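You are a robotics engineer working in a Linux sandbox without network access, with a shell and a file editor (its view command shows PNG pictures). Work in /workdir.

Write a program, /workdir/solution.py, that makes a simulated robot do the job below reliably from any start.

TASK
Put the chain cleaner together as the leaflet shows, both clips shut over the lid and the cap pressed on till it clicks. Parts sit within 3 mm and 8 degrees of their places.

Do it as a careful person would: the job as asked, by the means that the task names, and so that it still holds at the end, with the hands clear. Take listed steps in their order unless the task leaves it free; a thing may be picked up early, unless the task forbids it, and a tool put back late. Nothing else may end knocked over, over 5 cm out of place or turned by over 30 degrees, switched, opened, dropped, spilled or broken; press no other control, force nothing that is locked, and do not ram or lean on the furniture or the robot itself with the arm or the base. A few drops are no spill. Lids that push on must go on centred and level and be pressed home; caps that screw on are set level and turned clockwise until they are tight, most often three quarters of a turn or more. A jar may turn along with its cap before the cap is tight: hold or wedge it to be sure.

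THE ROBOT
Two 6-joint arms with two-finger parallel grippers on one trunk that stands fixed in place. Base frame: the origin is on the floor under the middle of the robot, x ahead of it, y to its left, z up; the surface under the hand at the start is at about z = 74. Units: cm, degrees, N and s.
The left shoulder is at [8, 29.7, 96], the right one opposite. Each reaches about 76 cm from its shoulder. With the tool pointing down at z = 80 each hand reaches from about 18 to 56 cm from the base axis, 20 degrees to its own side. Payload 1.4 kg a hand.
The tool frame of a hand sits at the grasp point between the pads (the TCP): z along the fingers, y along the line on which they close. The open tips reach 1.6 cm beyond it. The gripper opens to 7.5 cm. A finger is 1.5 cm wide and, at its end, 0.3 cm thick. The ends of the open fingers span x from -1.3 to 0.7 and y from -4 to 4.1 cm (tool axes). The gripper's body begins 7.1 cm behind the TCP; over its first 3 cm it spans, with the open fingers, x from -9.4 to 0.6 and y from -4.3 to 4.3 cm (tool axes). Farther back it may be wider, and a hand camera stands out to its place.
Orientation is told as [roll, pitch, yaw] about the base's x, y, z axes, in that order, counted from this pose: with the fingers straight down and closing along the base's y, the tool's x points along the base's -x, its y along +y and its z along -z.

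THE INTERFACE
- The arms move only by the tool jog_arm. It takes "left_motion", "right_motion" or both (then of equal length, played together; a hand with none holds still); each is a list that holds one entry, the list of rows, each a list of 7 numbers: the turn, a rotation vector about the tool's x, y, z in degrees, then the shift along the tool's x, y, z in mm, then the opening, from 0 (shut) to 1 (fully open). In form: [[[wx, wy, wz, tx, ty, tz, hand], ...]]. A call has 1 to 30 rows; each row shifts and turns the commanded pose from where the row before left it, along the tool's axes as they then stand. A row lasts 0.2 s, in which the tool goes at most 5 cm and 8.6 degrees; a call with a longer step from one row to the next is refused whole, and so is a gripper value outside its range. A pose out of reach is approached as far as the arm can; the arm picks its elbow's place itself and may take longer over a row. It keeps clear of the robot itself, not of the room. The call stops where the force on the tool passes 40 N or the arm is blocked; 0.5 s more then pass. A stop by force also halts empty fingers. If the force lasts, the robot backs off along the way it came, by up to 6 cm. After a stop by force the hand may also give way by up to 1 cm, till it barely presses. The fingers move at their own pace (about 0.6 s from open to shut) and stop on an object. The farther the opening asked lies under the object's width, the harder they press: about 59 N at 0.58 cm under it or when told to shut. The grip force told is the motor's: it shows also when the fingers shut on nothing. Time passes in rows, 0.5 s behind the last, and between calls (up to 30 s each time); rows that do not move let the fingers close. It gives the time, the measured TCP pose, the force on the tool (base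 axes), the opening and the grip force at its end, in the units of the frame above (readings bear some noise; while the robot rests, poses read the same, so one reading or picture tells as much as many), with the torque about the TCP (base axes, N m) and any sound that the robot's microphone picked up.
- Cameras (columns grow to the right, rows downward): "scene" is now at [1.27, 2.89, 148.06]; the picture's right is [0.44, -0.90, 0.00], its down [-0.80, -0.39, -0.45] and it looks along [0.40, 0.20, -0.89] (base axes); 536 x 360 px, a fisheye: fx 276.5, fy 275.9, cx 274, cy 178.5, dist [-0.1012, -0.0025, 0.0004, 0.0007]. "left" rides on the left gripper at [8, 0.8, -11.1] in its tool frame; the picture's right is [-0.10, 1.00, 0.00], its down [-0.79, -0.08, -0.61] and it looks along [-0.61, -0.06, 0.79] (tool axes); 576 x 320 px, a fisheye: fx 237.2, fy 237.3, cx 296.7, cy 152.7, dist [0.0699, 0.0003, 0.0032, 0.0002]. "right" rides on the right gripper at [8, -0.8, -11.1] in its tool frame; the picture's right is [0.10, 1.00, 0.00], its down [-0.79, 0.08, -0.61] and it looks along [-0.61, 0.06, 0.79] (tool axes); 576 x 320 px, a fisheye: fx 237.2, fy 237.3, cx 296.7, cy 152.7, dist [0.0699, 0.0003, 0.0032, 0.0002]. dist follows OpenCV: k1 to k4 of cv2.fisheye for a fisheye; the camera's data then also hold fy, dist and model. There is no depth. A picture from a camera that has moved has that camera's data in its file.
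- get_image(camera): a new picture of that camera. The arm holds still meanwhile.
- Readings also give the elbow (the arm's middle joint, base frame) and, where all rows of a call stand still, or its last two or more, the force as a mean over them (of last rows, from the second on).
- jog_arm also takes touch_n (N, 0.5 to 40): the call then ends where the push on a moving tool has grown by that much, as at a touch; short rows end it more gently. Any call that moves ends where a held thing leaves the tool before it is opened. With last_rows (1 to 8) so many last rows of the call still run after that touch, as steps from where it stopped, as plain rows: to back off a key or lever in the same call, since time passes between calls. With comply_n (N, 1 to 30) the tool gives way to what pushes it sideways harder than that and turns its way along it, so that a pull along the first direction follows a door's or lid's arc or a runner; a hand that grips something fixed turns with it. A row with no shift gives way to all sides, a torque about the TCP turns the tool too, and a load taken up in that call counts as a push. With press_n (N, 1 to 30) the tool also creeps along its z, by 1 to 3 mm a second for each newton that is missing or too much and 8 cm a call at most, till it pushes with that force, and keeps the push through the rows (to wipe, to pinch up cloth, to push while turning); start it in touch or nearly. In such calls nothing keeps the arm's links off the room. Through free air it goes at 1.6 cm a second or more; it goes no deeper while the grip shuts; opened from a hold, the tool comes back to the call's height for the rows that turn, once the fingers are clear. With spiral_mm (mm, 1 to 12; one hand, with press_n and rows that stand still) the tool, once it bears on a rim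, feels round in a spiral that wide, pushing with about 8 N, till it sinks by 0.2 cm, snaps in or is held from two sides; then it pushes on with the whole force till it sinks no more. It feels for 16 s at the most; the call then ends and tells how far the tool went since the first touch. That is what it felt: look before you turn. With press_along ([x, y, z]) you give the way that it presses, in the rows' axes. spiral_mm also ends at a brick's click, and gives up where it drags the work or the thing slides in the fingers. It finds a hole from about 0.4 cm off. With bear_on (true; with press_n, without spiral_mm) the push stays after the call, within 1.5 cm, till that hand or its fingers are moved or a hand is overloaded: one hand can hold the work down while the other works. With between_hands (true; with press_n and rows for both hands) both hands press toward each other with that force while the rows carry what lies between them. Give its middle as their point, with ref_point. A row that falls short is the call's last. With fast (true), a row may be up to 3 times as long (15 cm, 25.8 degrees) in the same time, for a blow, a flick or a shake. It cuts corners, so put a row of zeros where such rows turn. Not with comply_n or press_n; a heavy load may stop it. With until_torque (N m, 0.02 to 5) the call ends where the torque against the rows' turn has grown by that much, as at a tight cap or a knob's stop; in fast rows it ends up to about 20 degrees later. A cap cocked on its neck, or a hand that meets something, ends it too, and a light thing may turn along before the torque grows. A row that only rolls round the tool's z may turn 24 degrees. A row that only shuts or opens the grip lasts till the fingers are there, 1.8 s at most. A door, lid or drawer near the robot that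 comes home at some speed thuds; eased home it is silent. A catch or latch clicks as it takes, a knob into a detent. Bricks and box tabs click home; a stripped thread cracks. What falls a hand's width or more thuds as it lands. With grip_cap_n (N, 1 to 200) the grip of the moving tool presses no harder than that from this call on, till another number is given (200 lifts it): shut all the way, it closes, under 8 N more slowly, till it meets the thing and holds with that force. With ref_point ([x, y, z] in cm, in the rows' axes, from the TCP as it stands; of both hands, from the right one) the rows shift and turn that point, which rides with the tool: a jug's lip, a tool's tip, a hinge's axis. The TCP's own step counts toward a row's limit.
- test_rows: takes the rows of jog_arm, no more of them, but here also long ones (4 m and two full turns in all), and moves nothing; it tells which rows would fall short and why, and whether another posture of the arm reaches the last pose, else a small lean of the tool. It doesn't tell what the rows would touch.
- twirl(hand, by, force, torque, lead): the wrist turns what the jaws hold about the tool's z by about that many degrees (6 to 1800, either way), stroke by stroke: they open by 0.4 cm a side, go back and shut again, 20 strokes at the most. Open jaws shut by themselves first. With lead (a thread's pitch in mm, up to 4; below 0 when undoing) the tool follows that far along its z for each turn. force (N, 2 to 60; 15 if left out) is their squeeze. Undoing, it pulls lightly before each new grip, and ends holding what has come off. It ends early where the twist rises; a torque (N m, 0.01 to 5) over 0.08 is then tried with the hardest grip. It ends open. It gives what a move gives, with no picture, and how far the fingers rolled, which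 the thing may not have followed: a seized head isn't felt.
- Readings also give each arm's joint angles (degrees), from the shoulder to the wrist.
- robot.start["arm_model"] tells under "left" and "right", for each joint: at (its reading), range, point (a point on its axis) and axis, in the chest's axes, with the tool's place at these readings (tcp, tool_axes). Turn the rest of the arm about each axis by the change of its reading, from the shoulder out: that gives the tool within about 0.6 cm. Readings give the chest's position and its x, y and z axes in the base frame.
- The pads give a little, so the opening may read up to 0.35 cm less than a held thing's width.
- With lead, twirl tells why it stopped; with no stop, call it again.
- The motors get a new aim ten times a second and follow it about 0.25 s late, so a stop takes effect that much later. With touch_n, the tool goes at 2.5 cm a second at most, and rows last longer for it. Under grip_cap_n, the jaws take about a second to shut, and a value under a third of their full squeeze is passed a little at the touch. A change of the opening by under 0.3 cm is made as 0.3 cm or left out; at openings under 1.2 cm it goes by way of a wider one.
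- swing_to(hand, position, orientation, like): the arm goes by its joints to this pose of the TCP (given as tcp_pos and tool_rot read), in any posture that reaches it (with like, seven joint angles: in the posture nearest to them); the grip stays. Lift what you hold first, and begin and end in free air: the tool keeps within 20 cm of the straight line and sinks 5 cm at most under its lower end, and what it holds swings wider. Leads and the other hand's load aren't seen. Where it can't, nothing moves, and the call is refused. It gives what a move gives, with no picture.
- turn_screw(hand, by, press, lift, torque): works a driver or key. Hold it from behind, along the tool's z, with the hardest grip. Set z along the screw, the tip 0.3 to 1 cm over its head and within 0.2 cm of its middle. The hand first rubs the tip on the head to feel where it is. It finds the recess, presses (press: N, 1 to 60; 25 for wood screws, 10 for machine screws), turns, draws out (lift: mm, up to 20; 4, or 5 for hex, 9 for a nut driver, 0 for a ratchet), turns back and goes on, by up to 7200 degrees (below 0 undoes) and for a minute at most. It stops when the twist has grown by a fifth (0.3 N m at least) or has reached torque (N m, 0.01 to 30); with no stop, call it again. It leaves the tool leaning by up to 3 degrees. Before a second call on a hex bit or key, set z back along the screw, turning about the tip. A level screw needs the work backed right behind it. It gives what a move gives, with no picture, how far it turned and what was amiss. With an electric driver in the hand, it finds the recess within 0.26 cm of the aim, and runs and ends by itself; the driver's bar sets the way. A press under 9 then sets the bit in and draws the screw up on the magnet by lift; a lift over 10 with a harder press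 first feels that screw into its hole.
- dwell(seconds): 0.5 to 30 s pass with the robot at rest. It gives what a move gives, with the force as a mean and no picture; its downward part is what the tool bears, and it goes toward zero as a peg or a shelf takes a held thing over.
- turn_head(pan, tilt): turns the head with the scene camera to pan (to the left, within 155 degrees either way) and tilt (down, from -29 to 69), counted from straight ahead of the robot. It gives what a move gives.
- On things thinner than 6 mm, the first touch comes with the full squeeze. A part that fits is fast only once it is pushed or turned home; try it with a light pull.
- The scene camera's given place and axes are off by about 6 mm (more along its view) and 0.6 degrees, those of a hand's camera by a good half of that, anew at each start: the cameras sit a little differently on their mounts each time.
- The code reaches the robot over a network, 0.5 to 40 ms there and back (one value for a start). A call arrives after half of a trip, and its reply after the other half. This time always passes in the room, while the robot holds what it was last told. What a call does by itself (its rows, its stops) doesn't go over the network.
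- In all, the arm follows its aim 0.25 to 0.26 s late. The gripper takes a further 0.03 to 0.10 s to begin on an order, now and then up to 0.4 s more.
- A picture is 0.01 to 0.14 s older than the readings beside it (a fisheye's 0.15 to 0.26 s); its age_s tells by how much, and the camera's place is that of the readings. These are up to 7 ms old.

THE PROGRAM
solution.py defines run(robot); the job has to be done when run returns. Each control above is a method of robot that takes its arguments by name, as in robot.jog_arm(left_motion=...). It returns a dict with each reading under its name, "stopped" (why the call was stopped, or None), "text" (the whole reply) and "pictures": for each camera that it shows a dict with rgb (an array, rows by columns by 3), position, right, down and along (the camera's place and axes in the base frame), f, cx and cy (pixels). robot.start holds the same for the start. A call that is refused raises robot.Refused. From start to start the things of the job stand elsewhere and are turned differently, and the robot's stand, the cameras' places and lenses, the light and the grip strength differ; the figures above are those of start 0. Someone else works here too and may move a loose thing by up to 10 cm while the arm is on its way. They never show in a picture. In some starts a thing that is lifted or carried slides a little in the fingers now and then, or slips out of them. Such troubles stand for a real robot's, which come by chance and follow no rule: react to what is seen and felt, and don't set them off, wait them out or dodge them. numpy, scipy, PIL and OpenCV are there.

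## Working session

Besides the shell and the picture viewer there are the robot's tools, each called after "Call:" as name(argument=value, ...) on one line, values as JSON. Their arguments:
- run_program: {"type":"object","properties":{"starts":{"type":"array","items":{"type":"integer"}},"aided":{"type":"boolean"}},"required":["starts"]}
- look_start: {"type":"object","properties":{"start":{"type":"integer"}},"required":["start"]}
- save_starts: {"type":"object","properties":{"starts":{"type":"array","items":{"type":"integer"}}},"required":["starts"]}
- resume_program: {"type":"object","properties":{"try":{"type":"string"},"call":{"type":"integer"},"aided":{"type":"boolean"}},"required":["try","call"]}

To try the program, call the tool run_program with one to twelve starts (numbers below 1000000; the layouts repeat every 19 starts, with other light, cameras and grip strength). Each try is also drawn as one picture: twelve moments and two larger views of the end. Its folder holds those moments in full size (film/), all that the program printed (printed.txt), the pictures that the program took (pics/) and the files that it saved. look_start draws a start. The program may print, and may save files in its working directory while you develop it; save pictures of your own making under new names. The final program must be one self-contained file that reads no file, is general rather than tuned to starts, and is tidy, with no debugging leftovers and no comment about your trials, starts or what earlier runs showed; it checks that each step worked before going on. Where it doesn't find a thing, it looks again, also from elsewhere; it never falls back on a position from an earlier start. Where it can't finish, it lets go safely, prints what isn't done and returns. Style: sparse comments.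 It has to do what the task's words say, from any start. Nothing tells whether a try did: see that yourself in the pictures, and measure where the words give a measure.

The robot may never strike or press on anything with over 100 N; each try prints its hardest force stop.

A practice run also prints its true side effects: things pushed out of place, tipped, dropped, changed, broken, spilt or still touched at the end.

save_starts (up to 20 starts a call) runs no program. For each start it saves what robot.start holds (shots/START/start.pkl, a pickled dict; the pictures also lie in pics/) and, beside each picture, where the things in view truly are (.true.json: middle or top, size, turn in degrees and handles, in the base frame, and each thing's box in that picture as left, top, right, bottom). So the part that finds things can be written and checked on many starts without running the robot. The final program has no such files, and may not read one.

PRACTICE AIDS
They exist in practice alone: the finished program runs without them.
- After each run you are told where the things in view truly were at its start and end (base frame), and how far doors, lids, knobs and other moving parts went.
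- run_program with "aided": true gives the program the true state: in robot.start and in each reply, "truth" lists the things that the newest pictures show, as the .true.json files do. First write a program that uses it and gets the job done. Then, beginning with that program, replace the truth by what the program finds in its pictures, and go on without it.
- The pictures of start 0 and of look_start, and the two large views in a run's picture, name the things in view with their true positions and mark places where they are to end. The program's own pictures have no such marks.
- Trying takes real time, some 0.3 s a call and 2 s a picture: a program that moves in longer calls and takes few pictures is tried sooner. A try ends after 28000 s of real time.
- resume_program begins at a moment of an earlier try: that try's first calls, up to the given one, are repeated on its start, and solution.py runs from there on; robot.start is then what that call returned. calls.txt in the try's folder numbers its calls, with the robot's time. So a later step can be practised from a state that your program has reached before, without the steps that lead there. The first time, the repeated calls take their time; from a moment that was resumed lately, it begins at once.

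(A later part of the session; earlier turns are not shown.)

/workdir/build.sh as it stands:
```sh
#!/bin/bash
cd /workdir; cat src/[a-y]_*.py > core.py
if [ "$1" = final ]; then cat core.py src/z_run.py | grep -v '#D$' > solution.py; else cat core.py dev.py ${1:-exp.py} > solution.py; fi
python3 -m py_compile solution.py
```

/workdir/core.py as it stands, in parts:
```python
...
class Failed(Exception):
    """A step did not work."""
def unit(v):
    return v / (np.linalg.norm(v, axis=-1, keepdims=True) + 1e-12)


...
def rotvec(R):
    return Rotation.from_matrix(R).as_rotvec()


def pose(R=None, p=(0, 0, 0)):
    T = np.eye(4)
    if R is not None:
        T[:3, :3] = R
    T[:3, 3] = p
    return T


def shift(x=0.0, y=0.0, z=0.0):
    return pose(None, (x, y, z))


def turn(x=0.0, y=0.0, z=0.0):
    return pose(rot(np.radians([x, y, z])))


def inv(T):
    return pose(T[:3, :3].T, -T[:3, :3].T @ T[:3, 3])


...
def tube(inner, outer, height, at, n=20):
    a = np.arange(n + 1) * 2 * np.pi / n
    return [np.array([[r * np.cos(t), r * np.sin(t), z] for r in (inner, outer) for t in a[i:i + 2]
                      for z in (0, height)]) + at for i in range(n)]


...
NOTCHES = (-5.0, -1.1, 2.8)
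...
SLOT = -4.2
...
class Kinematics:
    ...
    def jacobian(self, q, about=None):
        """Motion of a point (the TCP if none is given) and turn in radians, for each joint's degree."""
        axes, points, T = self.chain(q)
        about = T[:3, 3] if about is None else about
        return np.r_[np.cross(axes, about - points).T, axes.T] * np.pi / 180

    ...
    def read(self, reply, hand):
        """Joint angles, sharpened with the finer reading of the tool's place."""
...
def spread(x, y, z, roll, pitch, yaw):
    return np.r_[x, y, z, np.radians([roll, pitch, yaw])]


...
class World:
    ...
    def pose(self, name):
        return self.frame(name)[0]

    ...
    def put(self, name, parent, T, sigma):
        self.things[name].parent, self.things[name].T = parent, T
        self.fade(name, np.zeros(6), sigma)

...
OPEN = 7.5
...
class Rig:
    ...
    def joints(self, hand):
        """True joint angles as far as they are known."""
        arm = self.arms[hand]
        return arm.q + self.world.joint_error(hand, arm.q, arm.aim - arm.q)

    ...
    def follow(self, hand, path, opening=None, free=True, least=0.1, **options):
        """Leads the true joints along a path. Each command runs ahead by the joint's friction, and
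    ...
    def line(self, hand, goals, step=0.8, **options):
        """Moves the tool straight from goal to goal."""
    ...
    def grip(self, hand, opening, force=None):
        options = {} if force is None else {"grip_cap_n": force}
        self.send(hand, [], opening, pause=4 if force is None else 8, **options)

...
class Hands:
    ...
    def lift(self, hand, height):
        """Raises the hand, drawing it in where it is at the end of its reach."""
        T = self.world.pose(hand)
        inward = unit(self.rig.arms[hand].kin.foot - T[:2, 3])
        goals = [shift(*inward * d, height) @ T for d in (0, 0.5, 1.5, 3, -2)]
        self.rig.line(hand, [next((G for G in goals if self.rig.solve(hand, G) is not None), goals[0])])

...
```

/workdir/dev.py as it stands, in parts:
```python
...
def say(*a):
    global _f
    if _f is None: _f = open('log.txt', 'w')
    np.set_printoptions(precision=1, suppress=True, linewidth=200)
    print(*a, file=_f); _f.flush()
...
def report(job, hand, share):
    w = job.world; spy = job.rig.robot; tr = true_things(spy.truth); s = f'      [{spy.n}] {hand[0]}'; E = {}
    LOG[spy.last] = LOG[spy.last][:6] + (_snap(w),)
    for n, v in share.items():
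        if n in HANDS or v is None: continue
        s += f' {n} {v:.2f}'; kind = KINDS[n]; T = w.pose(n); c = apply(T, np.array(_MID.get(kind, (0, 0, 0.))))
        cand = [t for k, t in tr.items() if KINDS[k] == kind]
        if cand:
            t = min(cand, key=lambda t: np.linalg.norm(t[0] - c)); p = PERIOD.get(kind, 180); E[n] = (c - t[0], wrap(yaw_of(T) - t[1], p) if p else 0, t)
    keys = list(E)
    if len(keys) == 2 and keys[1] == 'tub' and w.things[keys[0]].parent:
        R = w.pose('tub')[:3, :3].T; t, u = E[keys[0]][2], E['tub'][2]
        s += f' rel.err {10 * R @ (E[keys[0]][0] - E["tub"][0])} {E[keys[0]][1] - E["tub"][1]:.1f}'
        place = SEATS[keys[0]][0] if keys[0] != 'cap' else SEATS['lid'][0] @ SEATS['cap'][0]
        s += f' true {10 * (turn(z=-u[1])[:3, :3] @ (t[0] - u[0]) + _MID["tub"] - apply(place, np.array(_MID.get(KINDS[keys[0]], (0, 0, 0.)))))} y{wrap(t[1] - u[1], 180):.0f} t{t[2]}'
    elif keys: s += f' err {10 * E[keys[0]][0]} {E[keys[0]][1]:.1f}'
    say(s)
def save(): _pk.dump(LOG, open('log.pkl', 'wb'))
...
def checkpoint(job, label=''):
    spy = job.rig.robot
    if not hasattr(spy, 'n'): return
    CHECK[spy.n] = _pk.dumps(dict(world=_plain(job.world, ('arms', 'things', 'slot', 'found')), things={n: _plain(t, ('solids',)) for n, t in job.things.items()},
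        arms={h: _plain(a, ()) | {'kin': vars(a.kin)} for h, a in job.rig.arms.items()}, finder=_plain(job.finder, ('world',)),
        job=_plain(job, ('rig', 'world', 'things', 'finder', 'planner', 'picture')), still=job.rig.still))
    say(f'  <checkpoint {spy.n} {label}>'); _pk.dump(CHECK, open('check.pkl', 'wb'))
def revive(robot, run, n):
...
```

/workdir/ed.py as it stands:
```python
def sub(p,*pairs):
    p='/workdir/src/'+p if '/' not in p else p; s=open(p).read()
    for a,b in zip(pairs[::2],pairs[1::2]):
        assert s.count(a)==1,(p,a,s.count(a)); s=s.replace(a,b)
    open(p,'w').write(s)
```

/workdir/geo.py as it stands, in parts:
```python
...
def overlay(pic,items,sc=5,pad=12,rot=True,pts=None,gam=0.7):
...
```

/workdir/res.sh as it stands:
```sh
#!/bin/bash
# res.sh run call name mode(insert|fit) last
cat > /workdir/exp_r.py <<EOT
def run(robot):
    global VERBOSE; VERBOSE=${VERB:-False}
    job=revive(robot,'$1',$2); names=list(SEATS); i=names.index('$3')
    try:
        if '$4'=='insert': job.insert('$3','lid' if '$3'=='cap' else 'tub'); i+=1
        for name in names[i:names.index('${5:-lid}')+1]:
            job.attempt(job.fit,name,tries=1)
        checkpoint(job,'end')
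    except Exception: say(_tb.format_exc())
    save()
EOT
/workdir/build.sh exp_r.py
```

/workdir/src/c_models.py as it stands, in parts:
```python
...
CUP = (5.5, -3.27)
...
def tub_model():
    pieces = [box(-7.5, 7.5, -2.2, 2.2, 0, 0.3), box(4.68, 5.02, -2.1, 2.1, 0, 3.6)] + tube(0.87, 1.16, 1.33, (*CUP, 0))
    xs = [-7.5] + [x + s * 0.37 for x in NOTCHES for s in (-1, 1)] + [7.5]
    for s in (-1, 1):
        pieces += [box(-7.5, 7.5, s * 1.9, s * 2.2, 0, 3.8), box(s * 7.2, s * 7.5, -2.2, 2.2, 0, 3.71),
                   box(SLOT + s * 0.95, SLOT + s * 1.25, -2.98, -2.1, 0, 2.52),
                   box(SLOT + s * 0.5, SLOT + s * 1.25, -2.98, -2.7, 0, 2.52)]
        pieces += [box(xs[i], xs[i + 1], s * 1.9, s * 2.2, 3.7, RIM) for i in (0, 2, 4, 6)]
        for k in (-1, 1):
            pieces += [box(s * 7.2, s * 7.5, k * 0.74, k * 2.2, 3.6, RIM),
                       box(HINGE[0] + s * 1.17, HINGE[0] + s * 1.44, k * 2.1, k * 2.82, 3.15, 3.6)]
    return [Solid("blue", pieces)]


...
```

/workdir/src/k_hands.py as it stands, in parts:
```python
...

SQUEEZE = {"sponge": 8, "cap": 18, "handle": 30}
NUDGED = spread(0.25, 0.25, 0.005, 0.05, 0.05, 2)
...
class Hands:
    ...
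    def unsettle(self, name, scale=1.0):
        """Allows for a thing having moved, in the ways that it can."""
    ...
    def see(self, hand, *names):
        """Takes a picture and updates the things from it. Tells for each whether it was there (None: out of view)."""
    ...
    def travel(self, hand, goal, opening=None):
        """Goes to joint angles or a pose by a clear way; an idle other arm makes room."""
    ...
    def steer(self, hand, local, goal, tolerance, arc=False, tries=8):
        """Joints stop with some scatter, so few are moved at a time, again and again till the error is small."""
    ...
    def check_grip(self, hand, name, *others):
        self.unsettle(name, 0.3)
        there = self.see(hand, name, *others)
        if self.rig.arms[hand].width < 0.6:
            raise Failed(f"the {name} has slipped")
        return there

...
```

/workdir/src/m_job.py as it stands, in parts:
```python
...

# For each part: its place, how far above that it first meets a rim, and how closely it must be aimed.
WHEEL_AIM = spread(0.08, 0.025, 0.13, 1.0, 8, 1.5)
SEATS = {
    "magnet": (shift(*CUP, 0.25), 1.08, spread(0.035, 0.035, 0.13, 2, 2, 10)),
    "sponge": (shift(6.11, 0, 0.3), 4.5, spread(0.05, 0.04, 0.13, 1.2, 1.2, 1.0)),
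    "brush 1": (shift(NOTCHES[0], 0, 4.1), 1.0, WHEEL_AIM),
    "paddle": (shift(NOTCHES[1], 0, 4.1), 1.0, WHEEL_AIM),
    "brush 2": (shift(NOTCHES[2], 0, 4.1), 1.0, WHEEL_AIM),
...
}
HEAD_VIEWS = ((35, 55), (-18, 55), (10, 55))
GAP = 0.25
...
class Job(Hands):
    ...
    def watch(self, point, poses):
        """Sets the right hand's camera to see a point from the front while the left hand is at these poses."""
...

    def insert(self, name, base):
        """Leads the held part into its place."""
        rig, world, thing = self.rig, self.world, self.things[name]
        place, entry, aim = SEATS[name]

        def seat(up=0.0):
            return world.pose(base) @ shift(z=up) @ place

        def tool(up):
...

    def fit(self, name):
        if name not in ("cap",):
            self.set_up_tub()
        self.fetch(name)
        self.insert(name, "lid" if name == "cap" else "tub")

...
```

```bash
cd /workdir && python3 - <<'EOF'
from ed import sub
sub('c_models.py','tube(0.87, 1.16, 1.33','tube(0.87, 1.16, 1.38')
sub('m_job.py','(shift(*CUP, 0.25), 1.08,','(shift(*CUP, 0.3), 1.1,')
sub('k_hands.py','''        self.unsettle(name, 0.3)
        there''','''        self.unsettle(name, 0.07)
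        there''','SQUEEZE = {"sponge": 8, "cap": 18, "handle": 30}','SQUEEZE = {"sponge": 8, "cap": 18, "handle": 40, "magnet": 45}')
EOF
cat > exp_sp.py <<'EOF'
def run(robot):
    job=revive(robot,'017_start0',114); rig,world=job.rig,job.world; name='magnet'; thing=job.things[name]; place,entry,aim=SEATS[name]; arm=rig.arms['left']
    seat=lambda up=0.: world.pose('tub')@shift(z=up)@place
    tool=lambda up: seat(up)@inv(thing.T)
    def look():
        job.check_grip('left',name,'tub'); job.see('right',name,'tub')
    off=lambda: 10*(inv(seat(entry))@world.pose(name))[:3,3]
    try:
        rig.grip('left',0,50)
        job.travel('left',tool(entry+3)); job.unsettle(name,.3); job.check_grip('left',name,'tub')
        job.watch(seat(entry)[:3,3],[tool(entry),tool(0),tool(entry+3)])
        for dx,dy,over in ((0,0,.35),(.15,0,.35),(0,-.15,.35),(-.15,-.1,.35),(.15,-.15,.35),(0,0,.35),(-.1,.1,.35),(.1,.1,.5)):
            say('TRIAL',dx,dy,over); look(); rig.line('left',[tool(entry+.6)]); look()
            down = arm.kin.jacobian(rig.joints("left"), seat(entry)[:3,3])[:3, 1]
            n=job.steer('left',thing.T,shift(*down*.3/down[2])@seat(entry)@shift(dx,dy),aim*1.5,arc=True,tries=8); say('   steps',n,off())
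            q0=rig.joints('left'); q0[1]+=(off()[2]/10+over)/-down[2]; rig.follow('left',[q0],free=False); say('   down',off(),rig.reply['left_ft_force'])
            J=arm.kin.jacobian(q0,world.pose(name)[:3,3]); lever=np.linalg.norm(J[:2],axis=0); centre=rig.joints('left')
            for a,b in ((.25,0),(-.25,0),(.25,.1),(-.25,.2),(.25,.2),(-.25,.1),(.25,0),(-.25,-.1),(.25,-.2),(-.25,-.2)):
                if off()[2]<-1.7: break
                q=rig.joints('left'); q[1]=q0[1]; g=q.copy(); g[0]=centre[0]+a/lever[0]; g[3]=centre[3]+b/lever[3]
                rig.follow('left',list(np.linspace(q,g,8)),free=False,least=.02); say('   sweep',a,b,off(),rig.joints('left')-centre,rig.reply['left_ft_force'])
            job.unsettle('tub'); look(); say('   after',off())
            rig.line('left',[shift(z=1.0)@world.pose('left')],free=False); job.unsettle('tub')
    except Exception: say(_tb.format_exc())
    save()
EOF
./build.sh exp_sp.py
```

```text
(no output)
```

Call:
resume_program(try="017_start0", call=114, aided=true)

```text
start 0: the program ran to its end; ended at 515 s after 168 calls; force stops 0; side effects: cc magnet is still touched; picture: runs/020_start0/film.png
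truly, at the start (base frame, cm): blue cleaner tub middle [35.6, 14.5, 76.4], turned 1.0 degrees; round magnet middle [36.9, -6.6, 75.1], turned 162.0 degrees; yellow sponge middle [43.8, 22.3, 76.7], turned 58.0 degrees; brush wheel middle [55.5, 6.9, 75.6], turned 132.0 degrees; paddle wheel middle [41.3, 5.8, 75.6], turned -117.0 degrees; brush wheel middle [50.1, 13.8, 75.6], turned -174.0 degrees; clear cleaner lid middle [47.4, -9.5, 75.8], turned -118.0 degrees; black handle middle [34.4, 28.0, 75.1], turned 6.0 degrees; orange filler cap middle [35.3, 8.2, 74.6], turned -102.0 degrees; back orange clip middle [36.4, 19.6, 77.6], turned to 80.0 degrees (shut 0.0, open 80.0); front orange clip middle [36.5, 11.6, 77.6], turned to 80.0 degrees (shut 0.0, open 80.0); twenty-one tooth sprocket middle [23.9, -24.6, 77.7], turned -107.0 degrees; sixteen tooth sprocket middle [35.1, -24.4, 77.7], turned -119.0 degrees; thirteen tooth sprocket middle [44.5, -25.2, 77.7], turned -112.0 degrees; scrap tray middle [47.2, 40.8, 75.1], turned -90.0 degrees; fifteen tooth sprocket middle [34.1, -34.4, 77.7], turned -83.0 degrees
truly, at the end (base frame, cm): blue cleaner tub middle [32.1, 16.1, 76.4], turned -27.0 degrees; round magnet middle [36.4, 11.5, 78.1], turned 8.0 degrees; yellow sponge middle [43.8, 22.3, 76.7], turned 58.0 degrees; brush wheel middle [55.5, 6.9, 75.6], turned 132.0 degrees; paddle wheel middle [41.3, 5.8, 75.6], turned -117.0 degrees; brush wheel middle [50.1, 13.8, 75.6], turned -174.0 degrees; clear cleaner lid middle [47.4, -9.5, 75.8], turned -118.0 degrees; black handle middle [32.3, 51.3, 75.1], turned 150.0 degrees; orange filler cap middle [41.7, 31.2, 74.6], turned -16.0 degrees; front orange clip middle [31.5, 13.2, 77.6], turned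 to 82.0 degrees (shut 0.0, open 80.0); back orange clip middle [35.2, 20.3, 77.6], turned to 81.7 degrees (shut 0.0, open 80.0); sixteen tooth sprocket middle [35.1, -24.4, 77.7], turned -119.0 degrees; thirteen tooth sprocket middle [44.5, -25.2, 77.7], turned -112.0 degrees; twenty-one tooth sprocket middle [23.9, -24.6, 77.7], turned -107.0 degrees; fifteen tooth sprocket middle [34.1, -34.4, 77.7], turned -83.0 degrees; twelve tooth sprocket middle [43.7, -34.8, 77.7], turned -121.0 degrees
truly, parts that move: back orange clip turns from 0 (shut) to 80 (open) degrees: 80 at the start, 80 to 81.7 on the way, 81.7 at the end; front orange clip turns from 0 (shut) to 80 (open) degrees: 80 at the start, 80 to 82 on the way, 82 at the end
```

```bash
cd /workdir && cat runs/020_start0/log.txt | grep -v '\] l ' | cut -c1-200
```

```text
      view (np.float64(5.405289812214446), array([ 28.1,  31.8, 113.4,  11.8,  68.5,  25.3]), array([ 25.8, 430.1,  27.3, -59.6,  16.8,  27.2]))
TRIAL 0 0 0.35
      [122] r magnet 0.77 tub 0.83 rel.err [-0.2 -0.3  0.5] 0.5 true [-0.7 -1.5 39. ] y40 t1
      [125] r magnet 0.73 tub 0.87 rel.err [-0.7  0.1  0.2] 0.5 true [-1.6 -2.  15. ] y40 t1
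   steps 5 [ 2.  -0.2  3. ]
   down [-0.6  0.2 -0.3] [-2.9, 4.2, 1.4]
   sweep 0.25 0 [-0.4 -0.7 -0.3] [ 0.2  0.2 -0.2  0.2  0.2 -0.1] [-0.6, 0.9, 0.1]
   sweep -0.25 0 [ 0.6  3.3 -2.6] [-0.5  0.5 -0.1 -0.3  0.2 -0. ] [0.4, -0.9, -1.1]
      [135] r tub 0.92 err [-5.8 -3.7 -0.1] 0.3
   after [ 0.2  0.6 -2.6]
TRIAL 0.15 0 0.35
      [138] r magnet 0.86 tub 0.88 rel.err [-0.1 -0.4 -0.2] 0.6 true [ 1.1 -0.2 17. ] y34 t3
      [141] r magnet 0.81 tub 0.88 rel.err [ 0.3 -0.6 -0.7] 0.6 true [-1.2 -0.3 17. ] y40 t1
   steps 3 [ 3.4 -0.6  3.6]
   down [ 1.3  0.3 -0. ] [-1.3, 1.0, 1.8]
   sweep 0.25 0 [ 1.3 -0.6  0.1] [ 0.3  0.1 -0.1  0.1  0.4 -0. ] [-1.1, 0.7, 1.2]
   sweep -0.25 0 [ 1.9  0.6 -0. ] [ 0.1  0.1 -0.1 -0.1  0.4 -0.1] [-0.8, -1.4, 2.9]
   sweep 0.25 0.1 [1.5 0.5 0.2] [ 0.2  0.1 -0.1  0.   0.4 -0. ] [0.1, 0.0, 1.0]
   sweep -0.25 0.2 [1.6 0.5 0.2] [ 0.2  0.1 -0.   0.   0.4 -0. ] [-1.6, 0.3, 1.6]
   sweep 0.25 0.2 [1.4 0.5 0.1] [ 0.1  0.1 -0.1  0.1  0.3 -0.1] [-1.3, 1.1, -0.1]
   sweep -0.25 0.1 [1.2 0.7 0.2] [ 0.1  0.1 -0.2  0.2  0.3  0. ] [-2.4, 1.5, 1.9]
   sweep 0.25 0 [ 2.  -0.1  0.2] [ 0.2  0.2 -0.2  0.1  0.4 -0. ] [1.0, 0.0, 2.4]
   sweep -0.25 -0.1 [1.5 1.2 0.2] [ 0.1  0.2 -0.2  0.2  0.4 -0. ] [-2.9, 1.6, 1.7]
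   sweep 0.25 -0.2 [2.  0.1 0.1] [ 0.3  0.2 -0.2  0.1  0.6 -0. ] [-0.5, 1.2, 2.1]
   sweep -0.25 -0.2 [2.  1.3 0.1] [ 0.1  0.2 -0.2  0.1  0.6  0. ] [-1.6, 0.5, 3.0]
      [157] r tub 0.90 err [-6.  -3.4 -0.1] -0.6
   after [2.  1.5 0.3]
TRIAL 0 -0.15 0.35
      [160] r magnet 0.83 tub 0.82 rel.err [-0.2 -0.   0.2] 0.6 true [ 2.9  0.7 19. ] y33 t3
      [163] r magnet 0.71 tub 0.88 rel.err [-0.   0.2  0.2] 0.6 true [-0.3 -2.  14. ] y41 t2
   steps 1 [ 1.7 -1.6  3.2]
   down [-0.6 -0.7 -0.4] [-2.9, 2.0, 2.3]
   sweep 0.25 0 [-0.7 -2.1 -0.1] [ 0.4 -0.   0.  -0.   0.3 -0. ] [-0.9, 0.3, 2.2]
   sweep -0.25 0 [-0.8 -1.1 -0.2] [ 0.2  0.1 -0.1  0.1  0.3 -0. ] [-2.2, -0.1, 2.4]
   sweep 0.25 0.1 [-0.9 -0.8 -0.2] [ 0.2  0.3 -0.4  0.5  0.3 -0. ] [-0.9, 0.8, 0.2]
   sweep -0.25 0.2 [-0.8 -0.6 -0.3] [ 0.1  0.3 -0.4  0.4  0.3  0. ] [-0.6, -2.0, 1.5]
   sweep 0.25 0.2 [-0.7 -1.1 -0.2] [ 0.3  0.3 -0.4  0.5  0.4 -0. ] [-0.8, 2.1, 1.8]
   sweep -0.25 0.1 [-1.   0.2 -0.6] [ 0.   0.3 -0.4  0.5  0.3 -0. ] [-1.9, 0.8, 1.7]
   sweep 0.25 0 [-0.7 -0.8 -0.5] [ 0.3  0.4 -0.4  0.4  0.5  0. ] [0.2, -0.4, 1.7]
   sweep -0.25 -0.1 [-0.9  0.2 -1. ] [ 0.1  0.4 -0.4  0.4  0.5  0. ] [-3.8, 1.6, 1.1]
   sweep 0.25 -0.2 [-1.8 -1.1 -5.6] [ 0.4  1.2 -0.4  0.   0.5  0. ] [-0.2, -0.2, -0.4]
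      [176] r tub 0.89 err [-5.9 -4.6 -0.1] 0.0
   after [ 0.1  0.2 -5.4]
TRIAL -0.15 -0.1 0.35
      [179] r magnet 0.80 tub 0.91 rel.err [ 0.1 -0.9 -0.2] -0.1 true [ 1.4  0.7 14. ] y40 t3
      [182] r magnet 0.76 tub 0.89 rel.err [-0.3 -0.5 -0. ] -0.1 true [ 1.4  0.7 16. ] y42 t2
   steps 3 [-0.3 -1.2  2.5]
   down [-1.9 -0.2 -0.5] [-1.6, 0.1, 2.0]
   sweep 0.25 0 [-1.7 -0.9 -0.5] [ 0.2  0.  -0.  -0.1  0.2  0. ] [-0.3, 0.8, 0.7]
   sweep -0.25 0 [-1.7  0.1 -0.7] [ 0.1  0.1  0.  -0.1  0.2  0. ] [0.1, 0.3, 3.0]
   sweep 0.25 0.1 [-2.2 -0.2 -0.4] [ 0.2  0.1 -0.1  0.1  0.4 -0. ] [-0.5, 1.1, 1.5]
   sweep -0.25 0.2 [-2.4  0.1 -0.4] [ 0.2  0.1 -0.1  0.2  0.5 -0. ] [-2.2, 2.0, 1.5]
   sweep 0.25 0.2 [-2.1 -0.6 -0.6] [ 0.5  0.2 -0.1  0.1  0.7 -0. ] [0.2, -0.1, 0.4]
   sweep -0.25 0.1 [-2.6  0.2 -0.5] [ 0.4  0.2 -0.   0.2  0.8 -0. ] [-0.9, 0.5, 0.9]
   sweep 0.25 0 [-2.3 -0.1 -0.6] [ 0.4  0.2 -0.   0.1  0.8 -0. ] [-1.5, 2.2, 1.5]
   sweep -0.25 -0.1 [-2.6  0.1 -0.5] [0.4 0.2 0.  0.1 0.8 0. ] [-2.3, 0.1, 2.5]
   sweep 0.25 -0.2 [-2.5  0.2 -0.5] [ 0.4  0.2 -0.   0.1  0.7  0. ] [-1.5, 0.3, 1.6]
   sweep -0.25 -0.2 [-2.1  0.2 -0.4] [0.4 0.1 0.  0.  0.8 0. ] [0.8, -1.7, 2.0]
      [198] r magnet 0.62 tub 0.92 rel.err [-0.6 -0.6 -0.1] -0.2 true [-0.8  0.7 11. ] y41 t3
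   after [-1.7  0.1 -0.1]
TRIAL 0.15 -0.15 0.35
      [201] r magnet 0.78 tub 0.86 rel.err [-0.1 -0.7 -0.3] -0.3 true [ 1.9 -0.1 23. ] y41 t2
      [204] r magnet 0.81 tub 0.86 rel.err [-0.1 -0.6  0.3] -0.3 true [ 0.1 -1.1 16. ] y42 t2
   steps 3 [ 3.4 -2.4  3.7]
   down [ 1.  -2.1  0.3] [-1.9, 2.7, 1.5]
   sweep 0.25 0 [ 0.9 -2.8  0.3] [ 0.3  0.2 -0.2  0.2  0.3  0. ] [-1.1, 1.5, 1.0]
   sweep -0.25 0 [ 1.3 -1.4 -0.1] [ 0.   0.2 -0.1  0.1  0.3  0. ] [-2.2, 0.3, 1.6]
   sweep 0.25 0.1 [ 1.  -3.2  0.4] [ 0.4  0.2 -0.2  0.2  0.3  0. ] [0.5, 1.7, 0.3]
   sweep -0.25 0.2 [ 0.9 -1.2  0.1] [ 0.   0.2 -0.1  0.2  0.3 -0. ] [-1.5, 2.0, -0.2]
   sweep 0.25 0.2 [ 0.7 -2.   0.2] [ 0.5  0.4 -0.3  0.4  0.8 -0.1] [-1.8, 2.4, -0.5]
   sweep -0.25 0.1 [ 1.  -1.2  0.2] [ 0.3  0.3 -0.2  0.3  0.8 -0.1] [-0.6, -0.7, 1.2]
   sweep 0.25 0 [ 1.4 -2.7  0.3] [ 0.5  0.3 -0.3  0.2  0.8  0. ] [1.3, -1.5, 1.5]
   sweep -0.25 -0.1 [ 1.  -1.1  0. ] [ 0.3  0.3 -0.2  0.2  0.8 -0. ] [-1.3, 0.8, 1.1]
   sweep 0.25 -0.2 [ 1.  -1.8  0.1] [ 0.4  0.4 -0.3  0.3  0.8 -0.1] [-2.2, 3.5, 0.8]
   sweep -0.25 -0.2 [ 1.  -0.6  0.2] [ 0.2  0.4 -0.3  0.3  0.8 -0.1] [-3.2, 1.9, 1.7]
      [220] r tub 0.92 err [-5.7 -3.  -0.1] 0.2
   after [ 1.5 -0.7 -0.1]
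TRIAL 0 0 0.35
      [223] r magnet 0.65 tub 0.85 rel.err [-0.6 -0.8 -0.7] -0.2 true [ 5.5 -0.5 25. ] y35 t3
      [226] r magnet 0.78 tub 0.88 rel.err [-0.1 -1.  -0.5] -0.2 true [ 1.4  0.7 19. ] y43 t2
   steps 2 [ 1.7 -0.7  2.5]
   down [-0.8  0.2 -0.9] [-1.6, 1.5, 1.1]
   sweep 0.25 0 [-0.7 -1.3 -0.7] [ 0.4  0.  -0.  -0.   0.3  0. ] [-0.4, 2.1, 0.6]
   sweep -0.25 0 [-0.4  0.1 -0.5] [ 0.2 -0.   0.  -0.1  0.3  0. ] [0.5, -2.0, 0.4]
   sweep 0.25 0.1 [-0.9 -1.2 -0.8] [ 0.4  0.   0.  -0.   0.4  0. ] [0.5, 0.4, 1.0]
   sweep -0.25 0.2 [-2.6  2.5 -1.5] [-0.1  0.2  0.   0.3  0.3  0. ] [-0.2, 0.0, -1.1]
   sweep 0.25 0.2 [-5.5 -1.1 -1.7] [0.7 0.3 0.  0.8 0.5 0.1] [-0.5, 2.0, -0.4]
   sweep -0.25 0.1 [-5.2  3.3 -3.7] [-0.1  0.6  0.   0.6  0.4  0. ] [0.9, -0.2, -1.4]
      [237] r tub 0.89 err [-6.3 -4.  -0.1] -0.8
   after [-0.3  0.7 -3.9]
TRIAL -0.1 0.1 0.35
      [240] r magnet 0.58 tub 0.76 rel.err [-0.1 -1.  -0.4] 0.8 true [ 3.3 -0.2 21. ] y38 t4
      [243] r magnet 0.67 tub 0.77 rel.err [ 0.  -1.1 -0.3] 0.8 true [-0.7 -1.1 19. ] y42 t3
   steps 3 [0.9 0.2 3.8]
   down [-2.   1.1 -0.4] [-1.6, 2.4, 2.3]
   sweep 0.25 0 [-1.3  0.4 -0.1] [ 0.3  0.1 -0.1 -0.   0.3  0. ] [0.1, 0.2, -0.4]
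   sweep -0.25 0 [-1.9  1.7 -0.5] [ 0.1  0.1 -0.1  0.   0.3 -0. ] [-0.2, 0.7, 0.0]
   sweep 0.25 0.1 [-6.1  0.8 -0.1] [ 0.5  0.3 -0.2  1.2  0.5  0. ] [-1.8, 3.7, -0.5]
   sweep -0.25 0.2 [-5.3  1.8 -0.1] [ 0.4  0.2 -0.2  0.9  0.6  0. ] [-0.1, -2.1, 1.4]
   sweep 0.25 0.2 [-5.5  0.6 -0.1] [ 0.5  0.3 -0.2  1.   0.5  0.1] [-0.4, 1.2, 0.2]
   sweep -0.25 0.1 [-5.3  2.1 -0.1] [ 0.3  0.2 -0.1  0.9  0.6  0. ] [-0.4, -1.8, 0.5]
   sweep 0.25 0 [-5.4  1.  -0. ] [ 0.5  0.2 -0.2  1.   0.6  0. ] [-0.2, 0.5, 0.4]
   sweep -0.25 -0.1 [-5.5  2.3 -0.2] [ 0.3  0.2 -0.2  1.   0.5  0. ] [-1.8, 0.8, 1.1]
   sweep 0.25 -0.2 [-5.   1.7  0. ] [ 0.4  0.2 -0.2  0.9  0.6 -0. ] [0.2, -0.1, 0.3]
   sweep -0.25 -0.2 [-4.7  2.6 -0. ] [ 0.2  0.2 -0.2  0.8  0.6 -0. ] [-0.7, -2.0, 0.4]
      [259] r magnet 0.69 tub 0.82 rel.err [-0.4 -1.2 -0. ] 0.7 true [-3.4  2.  11. ] y37 t4
   after [-4.1  1.7  0.1]
TRIAL 0.1 0.1 0.5
      [262] r magnet 0.58 tub 0.77 rel.err [-0.3 -0.4  0.2] 0.7 true [-0.3  0.2 26. ] y37 t3
      [265] r magnet 0.58 tub 0.81 rel.err [-0.6 -0.3  0.2] 0.6 true [ 0.6 -1.6 19. ] y42 t2
   steps 3 [2.8 0.3 2.6]
   down [1.7 0.7 0.2] [-0.3, -0.3, 1.5]
   sweep 0.25 0 [ 1.6 -0.4  0.4] [ 0.4  0.1 -0.1  0.1  0.3  0. ] [0.5, 2.0, 0.2]
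   sweep -0.25 0 [1.1 0.8 0.3] [ 0.2  0.1 -0.1  0.2  0.3  0. ] [-3.3, 2.0, 1.5]
   sweep 0.25 0.1 [ 1.6 -0.1  0.3] [ 0.4  0.1 -0.1  0.1  0.5 -0. ] [2.2, -1.1, 0.7]
   sweep -0.25 0.2 [-0.4  2.2  0. ] [ 0.1  0.2 -0.1  0.5  0.4  0. ] [-3.2, 0.1, 1.1]
   sweep 0.25 0.2 [0.  0.7 0.3] [ 0.3  0.1 -0.1  0.5  0.4 -0. ] [-1.2, 0.8, 0.7]
   sweep -0.25 0.1 [0.3 1.9 0.2] [ 0.1  0.2 -0.1  0.4  0.4 -0. ] [-0.8, 0.2, 1.7]
   sweep 0.25 0 [0.  0.9 0.3] [ 0.3  0.2 -0.1  0.5  0.4  0. ] [0.1, 0.8, 0.4]
   sweep -0.25 -0.1 [0.2 2.1 0.3] [ 0.1  0.2 -0.1  0.5  0.5  0.1] [-1.3, 1.9, 2.4]
   sweep 0.25 -0.2 [0.5 0.6 0.4] [ 0.4  0.2 -0.1  0.4  0.7  0. ] [-0.8, 0.2, 0.8]
   sweep -0.25 -0.2 [0.5 1.7 0.2] [ 0.3  0.2 -0.1  0.4  0.7  0. ] [-0.9, -0.8, 1.2]
      [281] r magnet 0.73 tub 0.90 rel.err [ 0.6 -0.7  0.2] 0.5 true [ 0.2  1.5 11. ] y35 t3
   after [0.4 1.6 0.3]
```

```bash
cd /workdir
python3 - <<'EOF'
s=open('src/m_job.py').read()
a=s.index('# For each part: its place'); b=s.index('HEAD_VIEWS =')
s=s[:a]+'''class Seat:
    """A part's place, how far above it the part meets a rim, and the play that it has there."""

    def __init__(self, place, entry, play, turns, tip=(0, 0, 0), lean=(0, 0), short=-0.05):
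        self.place, self.entry, self.play, self.short = shift(*place), entry, np.array(play), short
        self.tip, self.lean = shift(*tip), turn(*lean)
        self.tolerance = spread(*0.75 * self.play, 0.12, *turns)


def wheel_seat(x):
    return Seat((x, 0, 4.1), 1.1, (0.12, 0.05), (1.2, 8, 1.5))


SEATS = {
    "magnet": Seat((*CUP, 0.3), 1.1, (0.055, 0.055), (2, 2, 10)),
    "sponge": Seat((6.11, 0, 0.3), 4.5, (0.09, 0.08), (1.2, 1.2, 1.2), short=0.45),
    "brush 1": wheel_seat(NOTCHES[0]),
    "paddle": wheel_seat(NOTCHES[1]),
    "brush 2": wheel_seat(NOTCHES[2]),
    "handle": Seat((SLOT, -6.75, 0), 2.4, (0.06, 0.07), (1.5, 1.5, 2), tip=(0, 4.3, 0)),
    "lid": Seat((0, 0, 4.1), 0.7, (0.07, 0.06), (0.8, 0.5, 0.35)),
    "cap": Seat((0, 0, 2.8), 0.87, (0.055, 0.055), (1.5, 1.5, 15)),
}
OFFSETS = np.moveaxis(np.mgrid[-0.25:0.255:0.01, -0.25:0.255:0.01], 0, 2)
'''+s[b:]
a=s.index('    def insert('); b=s.index('    def fit(')
s=s[:a]+'''    def check_work(self, name):
        self.check_grip("left", name, "tub")
        if self.see("right", name, "tub")["tub"] is False:
            raise Failed("the tub has moved")

    def engage(self, name, mouth):
        """Sets the part down on its opening by the shoulder alone, hop after hop, till it sinks in.
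        Each miss tells where the opening is not."""
        rig, world, thing, seat = self.rig, self.world, self.things[name], SEATS[name]
        belief, rim = (1 + (OFFSETS ** 2).sum(2) / 0.1 ** 2) ** -3.0, 0.0

        def offset():
            return (inv(mouth()) @ world.pose(name) @ seat.tip)[:3, 3]

        def swing_to(height):
            rig.follow("left", [rig.joints("left") + np.eye(6)[1] * (height - offset()[2]) / down[2]], free=False)

        for hop in range(30):
            down = rig.arms["left"].kin.jacobian(rig.joints("left"), mouth()[:3, 3])[:3, 1]
            chance = ndimage.gaussian_filter(belief, 60 * seat.play, mode="constant")
            aim = OFFSETS[np.unravel_index(chance.argmax(), chance.shape)]
            for check in range(2 if hop == 0 else 1):
                if check or hop % 2 == 0:
                    self.check_work(name)
                goal = shift(*down * GAP / down[2]) @ mouth() @ shift(*aim, rim) @ seat.lean
                n = self.steer("left", thing.T @ seat.tip, goal, seat.tolerance, arc=True)
            swing_to(rim - 0.42)
            landed = offset()
            say("    HOP", name, hop, n, 10 * aim, 10 * landed)  #D
            self.unsettle("tub", 0.3)
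            if landed[2] < rim - 0.2:
                self.unsettle("tub")
                self.check_work(name)
                say("    IN?", 10 * offset())  #D
                if offset()[2] < rim - 0.18:
                    return
            belief *= 1 - 0.8 * np.exp(-(((OFFSETS - landed[:2]) / seat.play) ** 2).sum(2) ** 2)
            rim += 0.5 * np.clip(landed[2] - rim, -0.05, 0.15)
            swing_to(rim + GAP)
        raise Failed(f"the {name} does not go in")

    def insert(self, name, base):
        """Leads the held part into its place."""
        rig, world, thing, seat = self.rig, self.world, self.things[name], SEATS[name]

        def mouth():
            return world.pose(base) @ shift(z=seat.entry) @ seat.place @ seat.tip

        def tool(up, lean=seat.lean):
            return mouth() @ shift(z=up) @ lean @ inv(thing.T @ seat.tip)

        checkpoint(self, "insert")  #D
        self.travel("left", tool(3))
        self.unsettle(name, 0.3)
        self.unsettle("tub", 0.3)
        self.check_grip("left", name, "tub")
        self.watch(mouth()[:3, 3], [tool(0), tool(-seat.entry), tool(3)])
        self.check_work(name)
        rig.line("left", [shift(*0.2 * unit(mouth()[:2, 3] - rig.arms["left"].kin.foot)) @ tool(0.5)])
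        self.engage(name, mouth)
        rig.line("left", [tool(seat.short - seat.entry, np.eye(4))], step=0.4, free=False)
        self.unsettle("tub")
        self.unsettle(name, 0.5)
        self.check_work(name)
        rig.grip("left", min(OPEN, rig.arms["left"].width + 0.9))
        world.put(name, base, seat.place, np.zeros(6))
        self.unsettle("tub", 0.5)
        self.unsettle(name)
        self.lift("left", 4)
        self.see("left", name, "tub")
        self.see("right", name, "tub")
        say("    SEATED", name, 10 * (inv(seat.place) @ thing.T)[:3, 3], np.degrees(rotvec((inv(seat.place) @ thing.T)[:3, :3])))  #D

'''+s[b:]
open('src/m_job.py','w').write(s)
from ed import sub
sub('/workdir/dev.py',"SEATS[keys[0]][0] if keys[0] != 'cap' else SEATS['lid'][0] @ SEATS['cap'][0]","SEATS[keys[0]].place if keys[0] != 'cap' else SEATS['lid'].place @ SEATS['cap'].place")
EOF
./res.sh 017_start0 114 magnet insert
```

```text
(no output)
```

Call:
resume_program(try="017_start0", call=114, aided=true)

```text
start 0: the program ran to its end; ended at 374 s after 128 calls; force stops 0; side effects: cc sponge is still touched; picture: runs/021_start0/film.png
truly, at the start (base frame, cm): blue cleaner tub middle [35.6, 14.5, 76.4], turned 1.0 degrees; round magnet middle [36.9, -6.6, 75.1], turned 162.0 degrees; yellow sponge middle [43.8, 22.3, 76.7], turned 58.0 degrees; brush wheel middle [55.5, 6.9, 75.6], turned 132.0 degrees; paddle wheel middle [41.3, 5.8, 75.6], turned -117.0 degrees; brush wheel middle [50.1, 13.8, 75.6], turned -174.0 degrees; clear cleaner lid middle [47.4, -9.5, 75.8], turned -118.0 degrees; black handle middle [34.4, 28.0, 75.1], turned 6.0 degrees; orange filler cap middle [35.3, 8.2, 74.6], turned -102.0 degrees; back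 orange clip middle [36.4, 19.6, 77.6], turned to 80.0 degrees (shut 0.0, open 80.0); front orange clip middle [36.5, 11.6, 77.6], turned to 80.0 degrees (shut 0.0, open 80.0); twenty-one tooth sprocket middle [23.9, -24.6, 77.7], turned -107.0 degrees; sixteen tooth sprocket middle [35.1, -24.4, 77.7], turned -119.0 degrees; thirteen tooth sprocket middle [44.5, -25.2, 77.7], turned -112.0 degrees; scrap tray middle [47.2, 40.8, 75.1], turned -90.0 degrees; fifteen tooth sprocket middle [34.1, -34.4, 77.7], turned -83.0 degrees
truly, at the end (base frame, cm): blue cleaner tub middle [32.5, 15.7, 76.4], turned -28.0 degrees; round magnet middle [36.4, 10.9, 76.1], turned 18.0 degrees; yellow sponge middle [50.2, 13.8, 80.3], turned 5.0 degrees; brush wheel middle [55.5, 6.9, 75.6], turned 132.0 degrees; paddle wheel middle [41.3, 5.8, 75.6], turned -117.0 degrees; brush wheel middle [50.1, 13.8, 75.6], turned -174.0 degrees; clear cleaner lid middle [47.4, -9.5, 75.8], turned -118.0 degrees; black handle middle [32.3, 51.3, 75.1], turned 150.0 degrees; orange filler cap middle [41.7, 31.2, 74.6], turned -16.0 degrees; front orange clip middle [31.8, 12.8, 77.6], turned to 80.6 degrees (shut 0.0, open 80.0); back orange clip middle [35.6, 19.8, 77.6], turned to 80.3 degrees (shut 0.0, open 80.0); leaflet middle [75.0, 9.1, 87.3], turned -95.0 degrees; scrap tray middle [47.2, 40.8, 75.1], turned -90.0 degrees; sixteen tooth sprocket middle [35.1, -24.4, 77.7], turned -119.0 degrees; twenty-one tooth sprocket middle [23.9, -24.6, 77.7], turned -107.0 degrees; worn seal middle [51.7, 49.5, 74.5], turned -90.0 degrees
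truly, parts that move: back orange clip turns from 0 (shut) to 80 (open) degrees: 80 at the start, 80 to 80.3 on the way, 80.3 at the end; front orange clip turns from 0 (shut) to 80 (open) degrees: 80 at the start, 80 to 80.6 on the way, 80.6 at the end
```

```bash
cd /workdir; cat runs/021_start0/log.txt | grep -v '\] l .*rel.err\|identify\|view' | cut -c1-130
```

```text
  <checkpoint 114 insert>
      route right -0.3 24 4.9
      [127] r magnet 0.68 tub 0.88 rel.err [-0.2  0.1  0.8] 0.5 true [-0.7 -1.5 39. ] y40 t1
      [130] r magnet 0.67 tub 0.89 rel.err [-0.8  0.3 -0. ] 0.5 true [ 1.9 -0.1 15. ] y39 t1
      [134] r magnet 0.86 tub 0.87 rel.err [-0.   0.2  0.4] 0.5 true [ 1.  -0.6 13. ] y39 t1
    HOP magnet 0 8 [0. 0.] [-0.2 -1.9 -0. ]
    HOP magnet 1 1 [0. 0.] [-0.8  0.2 -0.4]
      [149] r magnet 0.68 tub 0.90 rel.err [-0.3 -0.2 -0.3] 0.5 true [-0.3 -0.2 11. ] y39 t2
    HOP magnet 2 3 [0.1 0. ] [-0.6  0.4 -0.5]
    HOP magnet 3 5 [ 0.1 -0.1] [ 0.3  0.3 -0.8]
      [163] r magnet 0.64 tub 0.89 rel.err [ 0.1  0.3 -0.4] 0.6 true [ 1.  -0.6 13. ] y39 t4
    HOP magnet 4 8 [ 0.  -0.3] [ 0.7 -0.3  0.1]
    HOP magnet 5 1 [-0.1 -0.3] [-0.2  0.2 -0.3]
      [178] r magnet 0.64 tub 0.89 rel.err [-0.4 -1.4 -3.2] 0.3 true [ 0.6 -2.  11. ] y39 t5
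    HOP magnet 6 4 [-0.1 -0.5] [-1.7  0.5 -3. ]
      [184] l tub 0.72 err [-6.2 -2.8 -0.1] -0.1
      [185] r magnet 0.50 tub 0.88 rel.err [-0.3 -2.1 -4.1] 0.2 true [-1.7  2.5 12. ] y43 t4
    IN? [-2.1  0.8 -3. ]
      [188] r magnet 0.59 tub 0.89 rel.err [-0.5 -2.1 -4.3] 0.1 true [-1.7  2.5 12. ] y41 t4
      [192] r magnet 0.78 tub 0.90 rel.err [ -1.4   2.9 -10.6] -0.0 true [ 2.  -2.4  7. ] y46 t29
    SEATED magnet [ 0.2 -0.1 -3.6] [-3.1  1.7  0.2]
STEP fit ('sponge',) 0
  <checkpoint 192 >
      [197] l sponge 0.95 tub 0.86 brush 1 0.90 cap 0.88 err [-4.8 -4.7  0. ] -1.4
      [199] l sponge 0.94 tub 0.90 brush 1 0.89 cap 0.93 err [-4.7 -4.5  0. ] -1.2
      [201] l sponge 0.91 tub 0.86 brush 1 0.84 cap 0.88 err [-4.8 -4.1  0. ] -1.1
    took sponge width 2.53 7.7
      [203] l sponge 0.29 err [-5.2 -3.9 -0. ] -0.2
      [205] l sponge 0.30 err [-5.4 -5.  -0.5] -0.3
  <checkpoint 205 insert>
      [215] r sponge 0.75 tub 0.84 rel.err [ 1.8 -0.5  0.9] 6.2 true [-0.1  2.2 70. ] y0 t2
      [218] r sponge 0.69 tub 0.82 rel.err [ 1.3 -0.6  1.4] 9.2 true [ 1.7  0.9 49. ] y-6 t1
      [222] r sponge 0.65 tub 0.83 rel.err [ 2.  -1.6  1.2] 12.0 true [ 0.3  1.3 47. ] y-9 t2
    HOP sponge 0 7 [0. 0.] [-4.6  0.9 -6.5]
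      [232] r sponge 0.83 tub 0.81 rel.err [ 1.3 -0.7  0.6] 14.3 true [-5.   0.7 37. ] y-12 t5
    IN? [-4.1  0.5 -7.4]
      [235] r sponge 0.76 tub 0.81 rel.err [ -7.9  -1.6 -17.8] 10.7 true [ 4.  -1.3 29. ] y-11 t30
      [239] r sponge 0.00 tub 0.85 rel.err [ -9.8   4.3 -65.9] 16.8 true [ 8.5 -3.4 66. ] y-12 t41
    SEATED sponge [-0.2  2.3  0.1] [ 1.5 -2.7  4.7]
STEP fit ('brush 1',) 0
  <checkpoint 239 >
      [242] l brush 1 0.27 brush 2 0.85 err [-4.7 -4.4  0.5] -0.2
    LOST brush 1
  FAILED the brush 1 is not where it was
  <checkpoint 242 failed>
Traceback (most recent call last):
  File "solution.py", line 1786, in run
    job.attempt(job.fit,name,tries=1)
    ~~~~~~~~~~~^^^^^^^^^^^^^^^^^^^^^^
  File "solution.py", line 1693, in attempt
    return step(*arguments)
  File "solution.py", line 1676, in fit
    self.fetch(name)
    ~~~~~~~~~~^^^^^^
  File "solution.py", line 1584, in fetch
    return self.take(name, picks[0])
           ~~~~~~~~~^^^^^^^^^^^^^^^^
  File "solution.py", line 1411, in take
    self.confirm(hand, name)
    ~~~~~~~~~~~~^^^^^^^^^^^^
  File "solution.py", line 1392, in confirm
    raise Failed(f"the {name} is not where it was")
<run_path>.Failed: the brush 1 is not where it was
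```

```bash
cd /workdir && python3 show.py 021 0 sponge,+16 3 201 203 205 215 222 232 235 && echo ok
```

```text
ok
```

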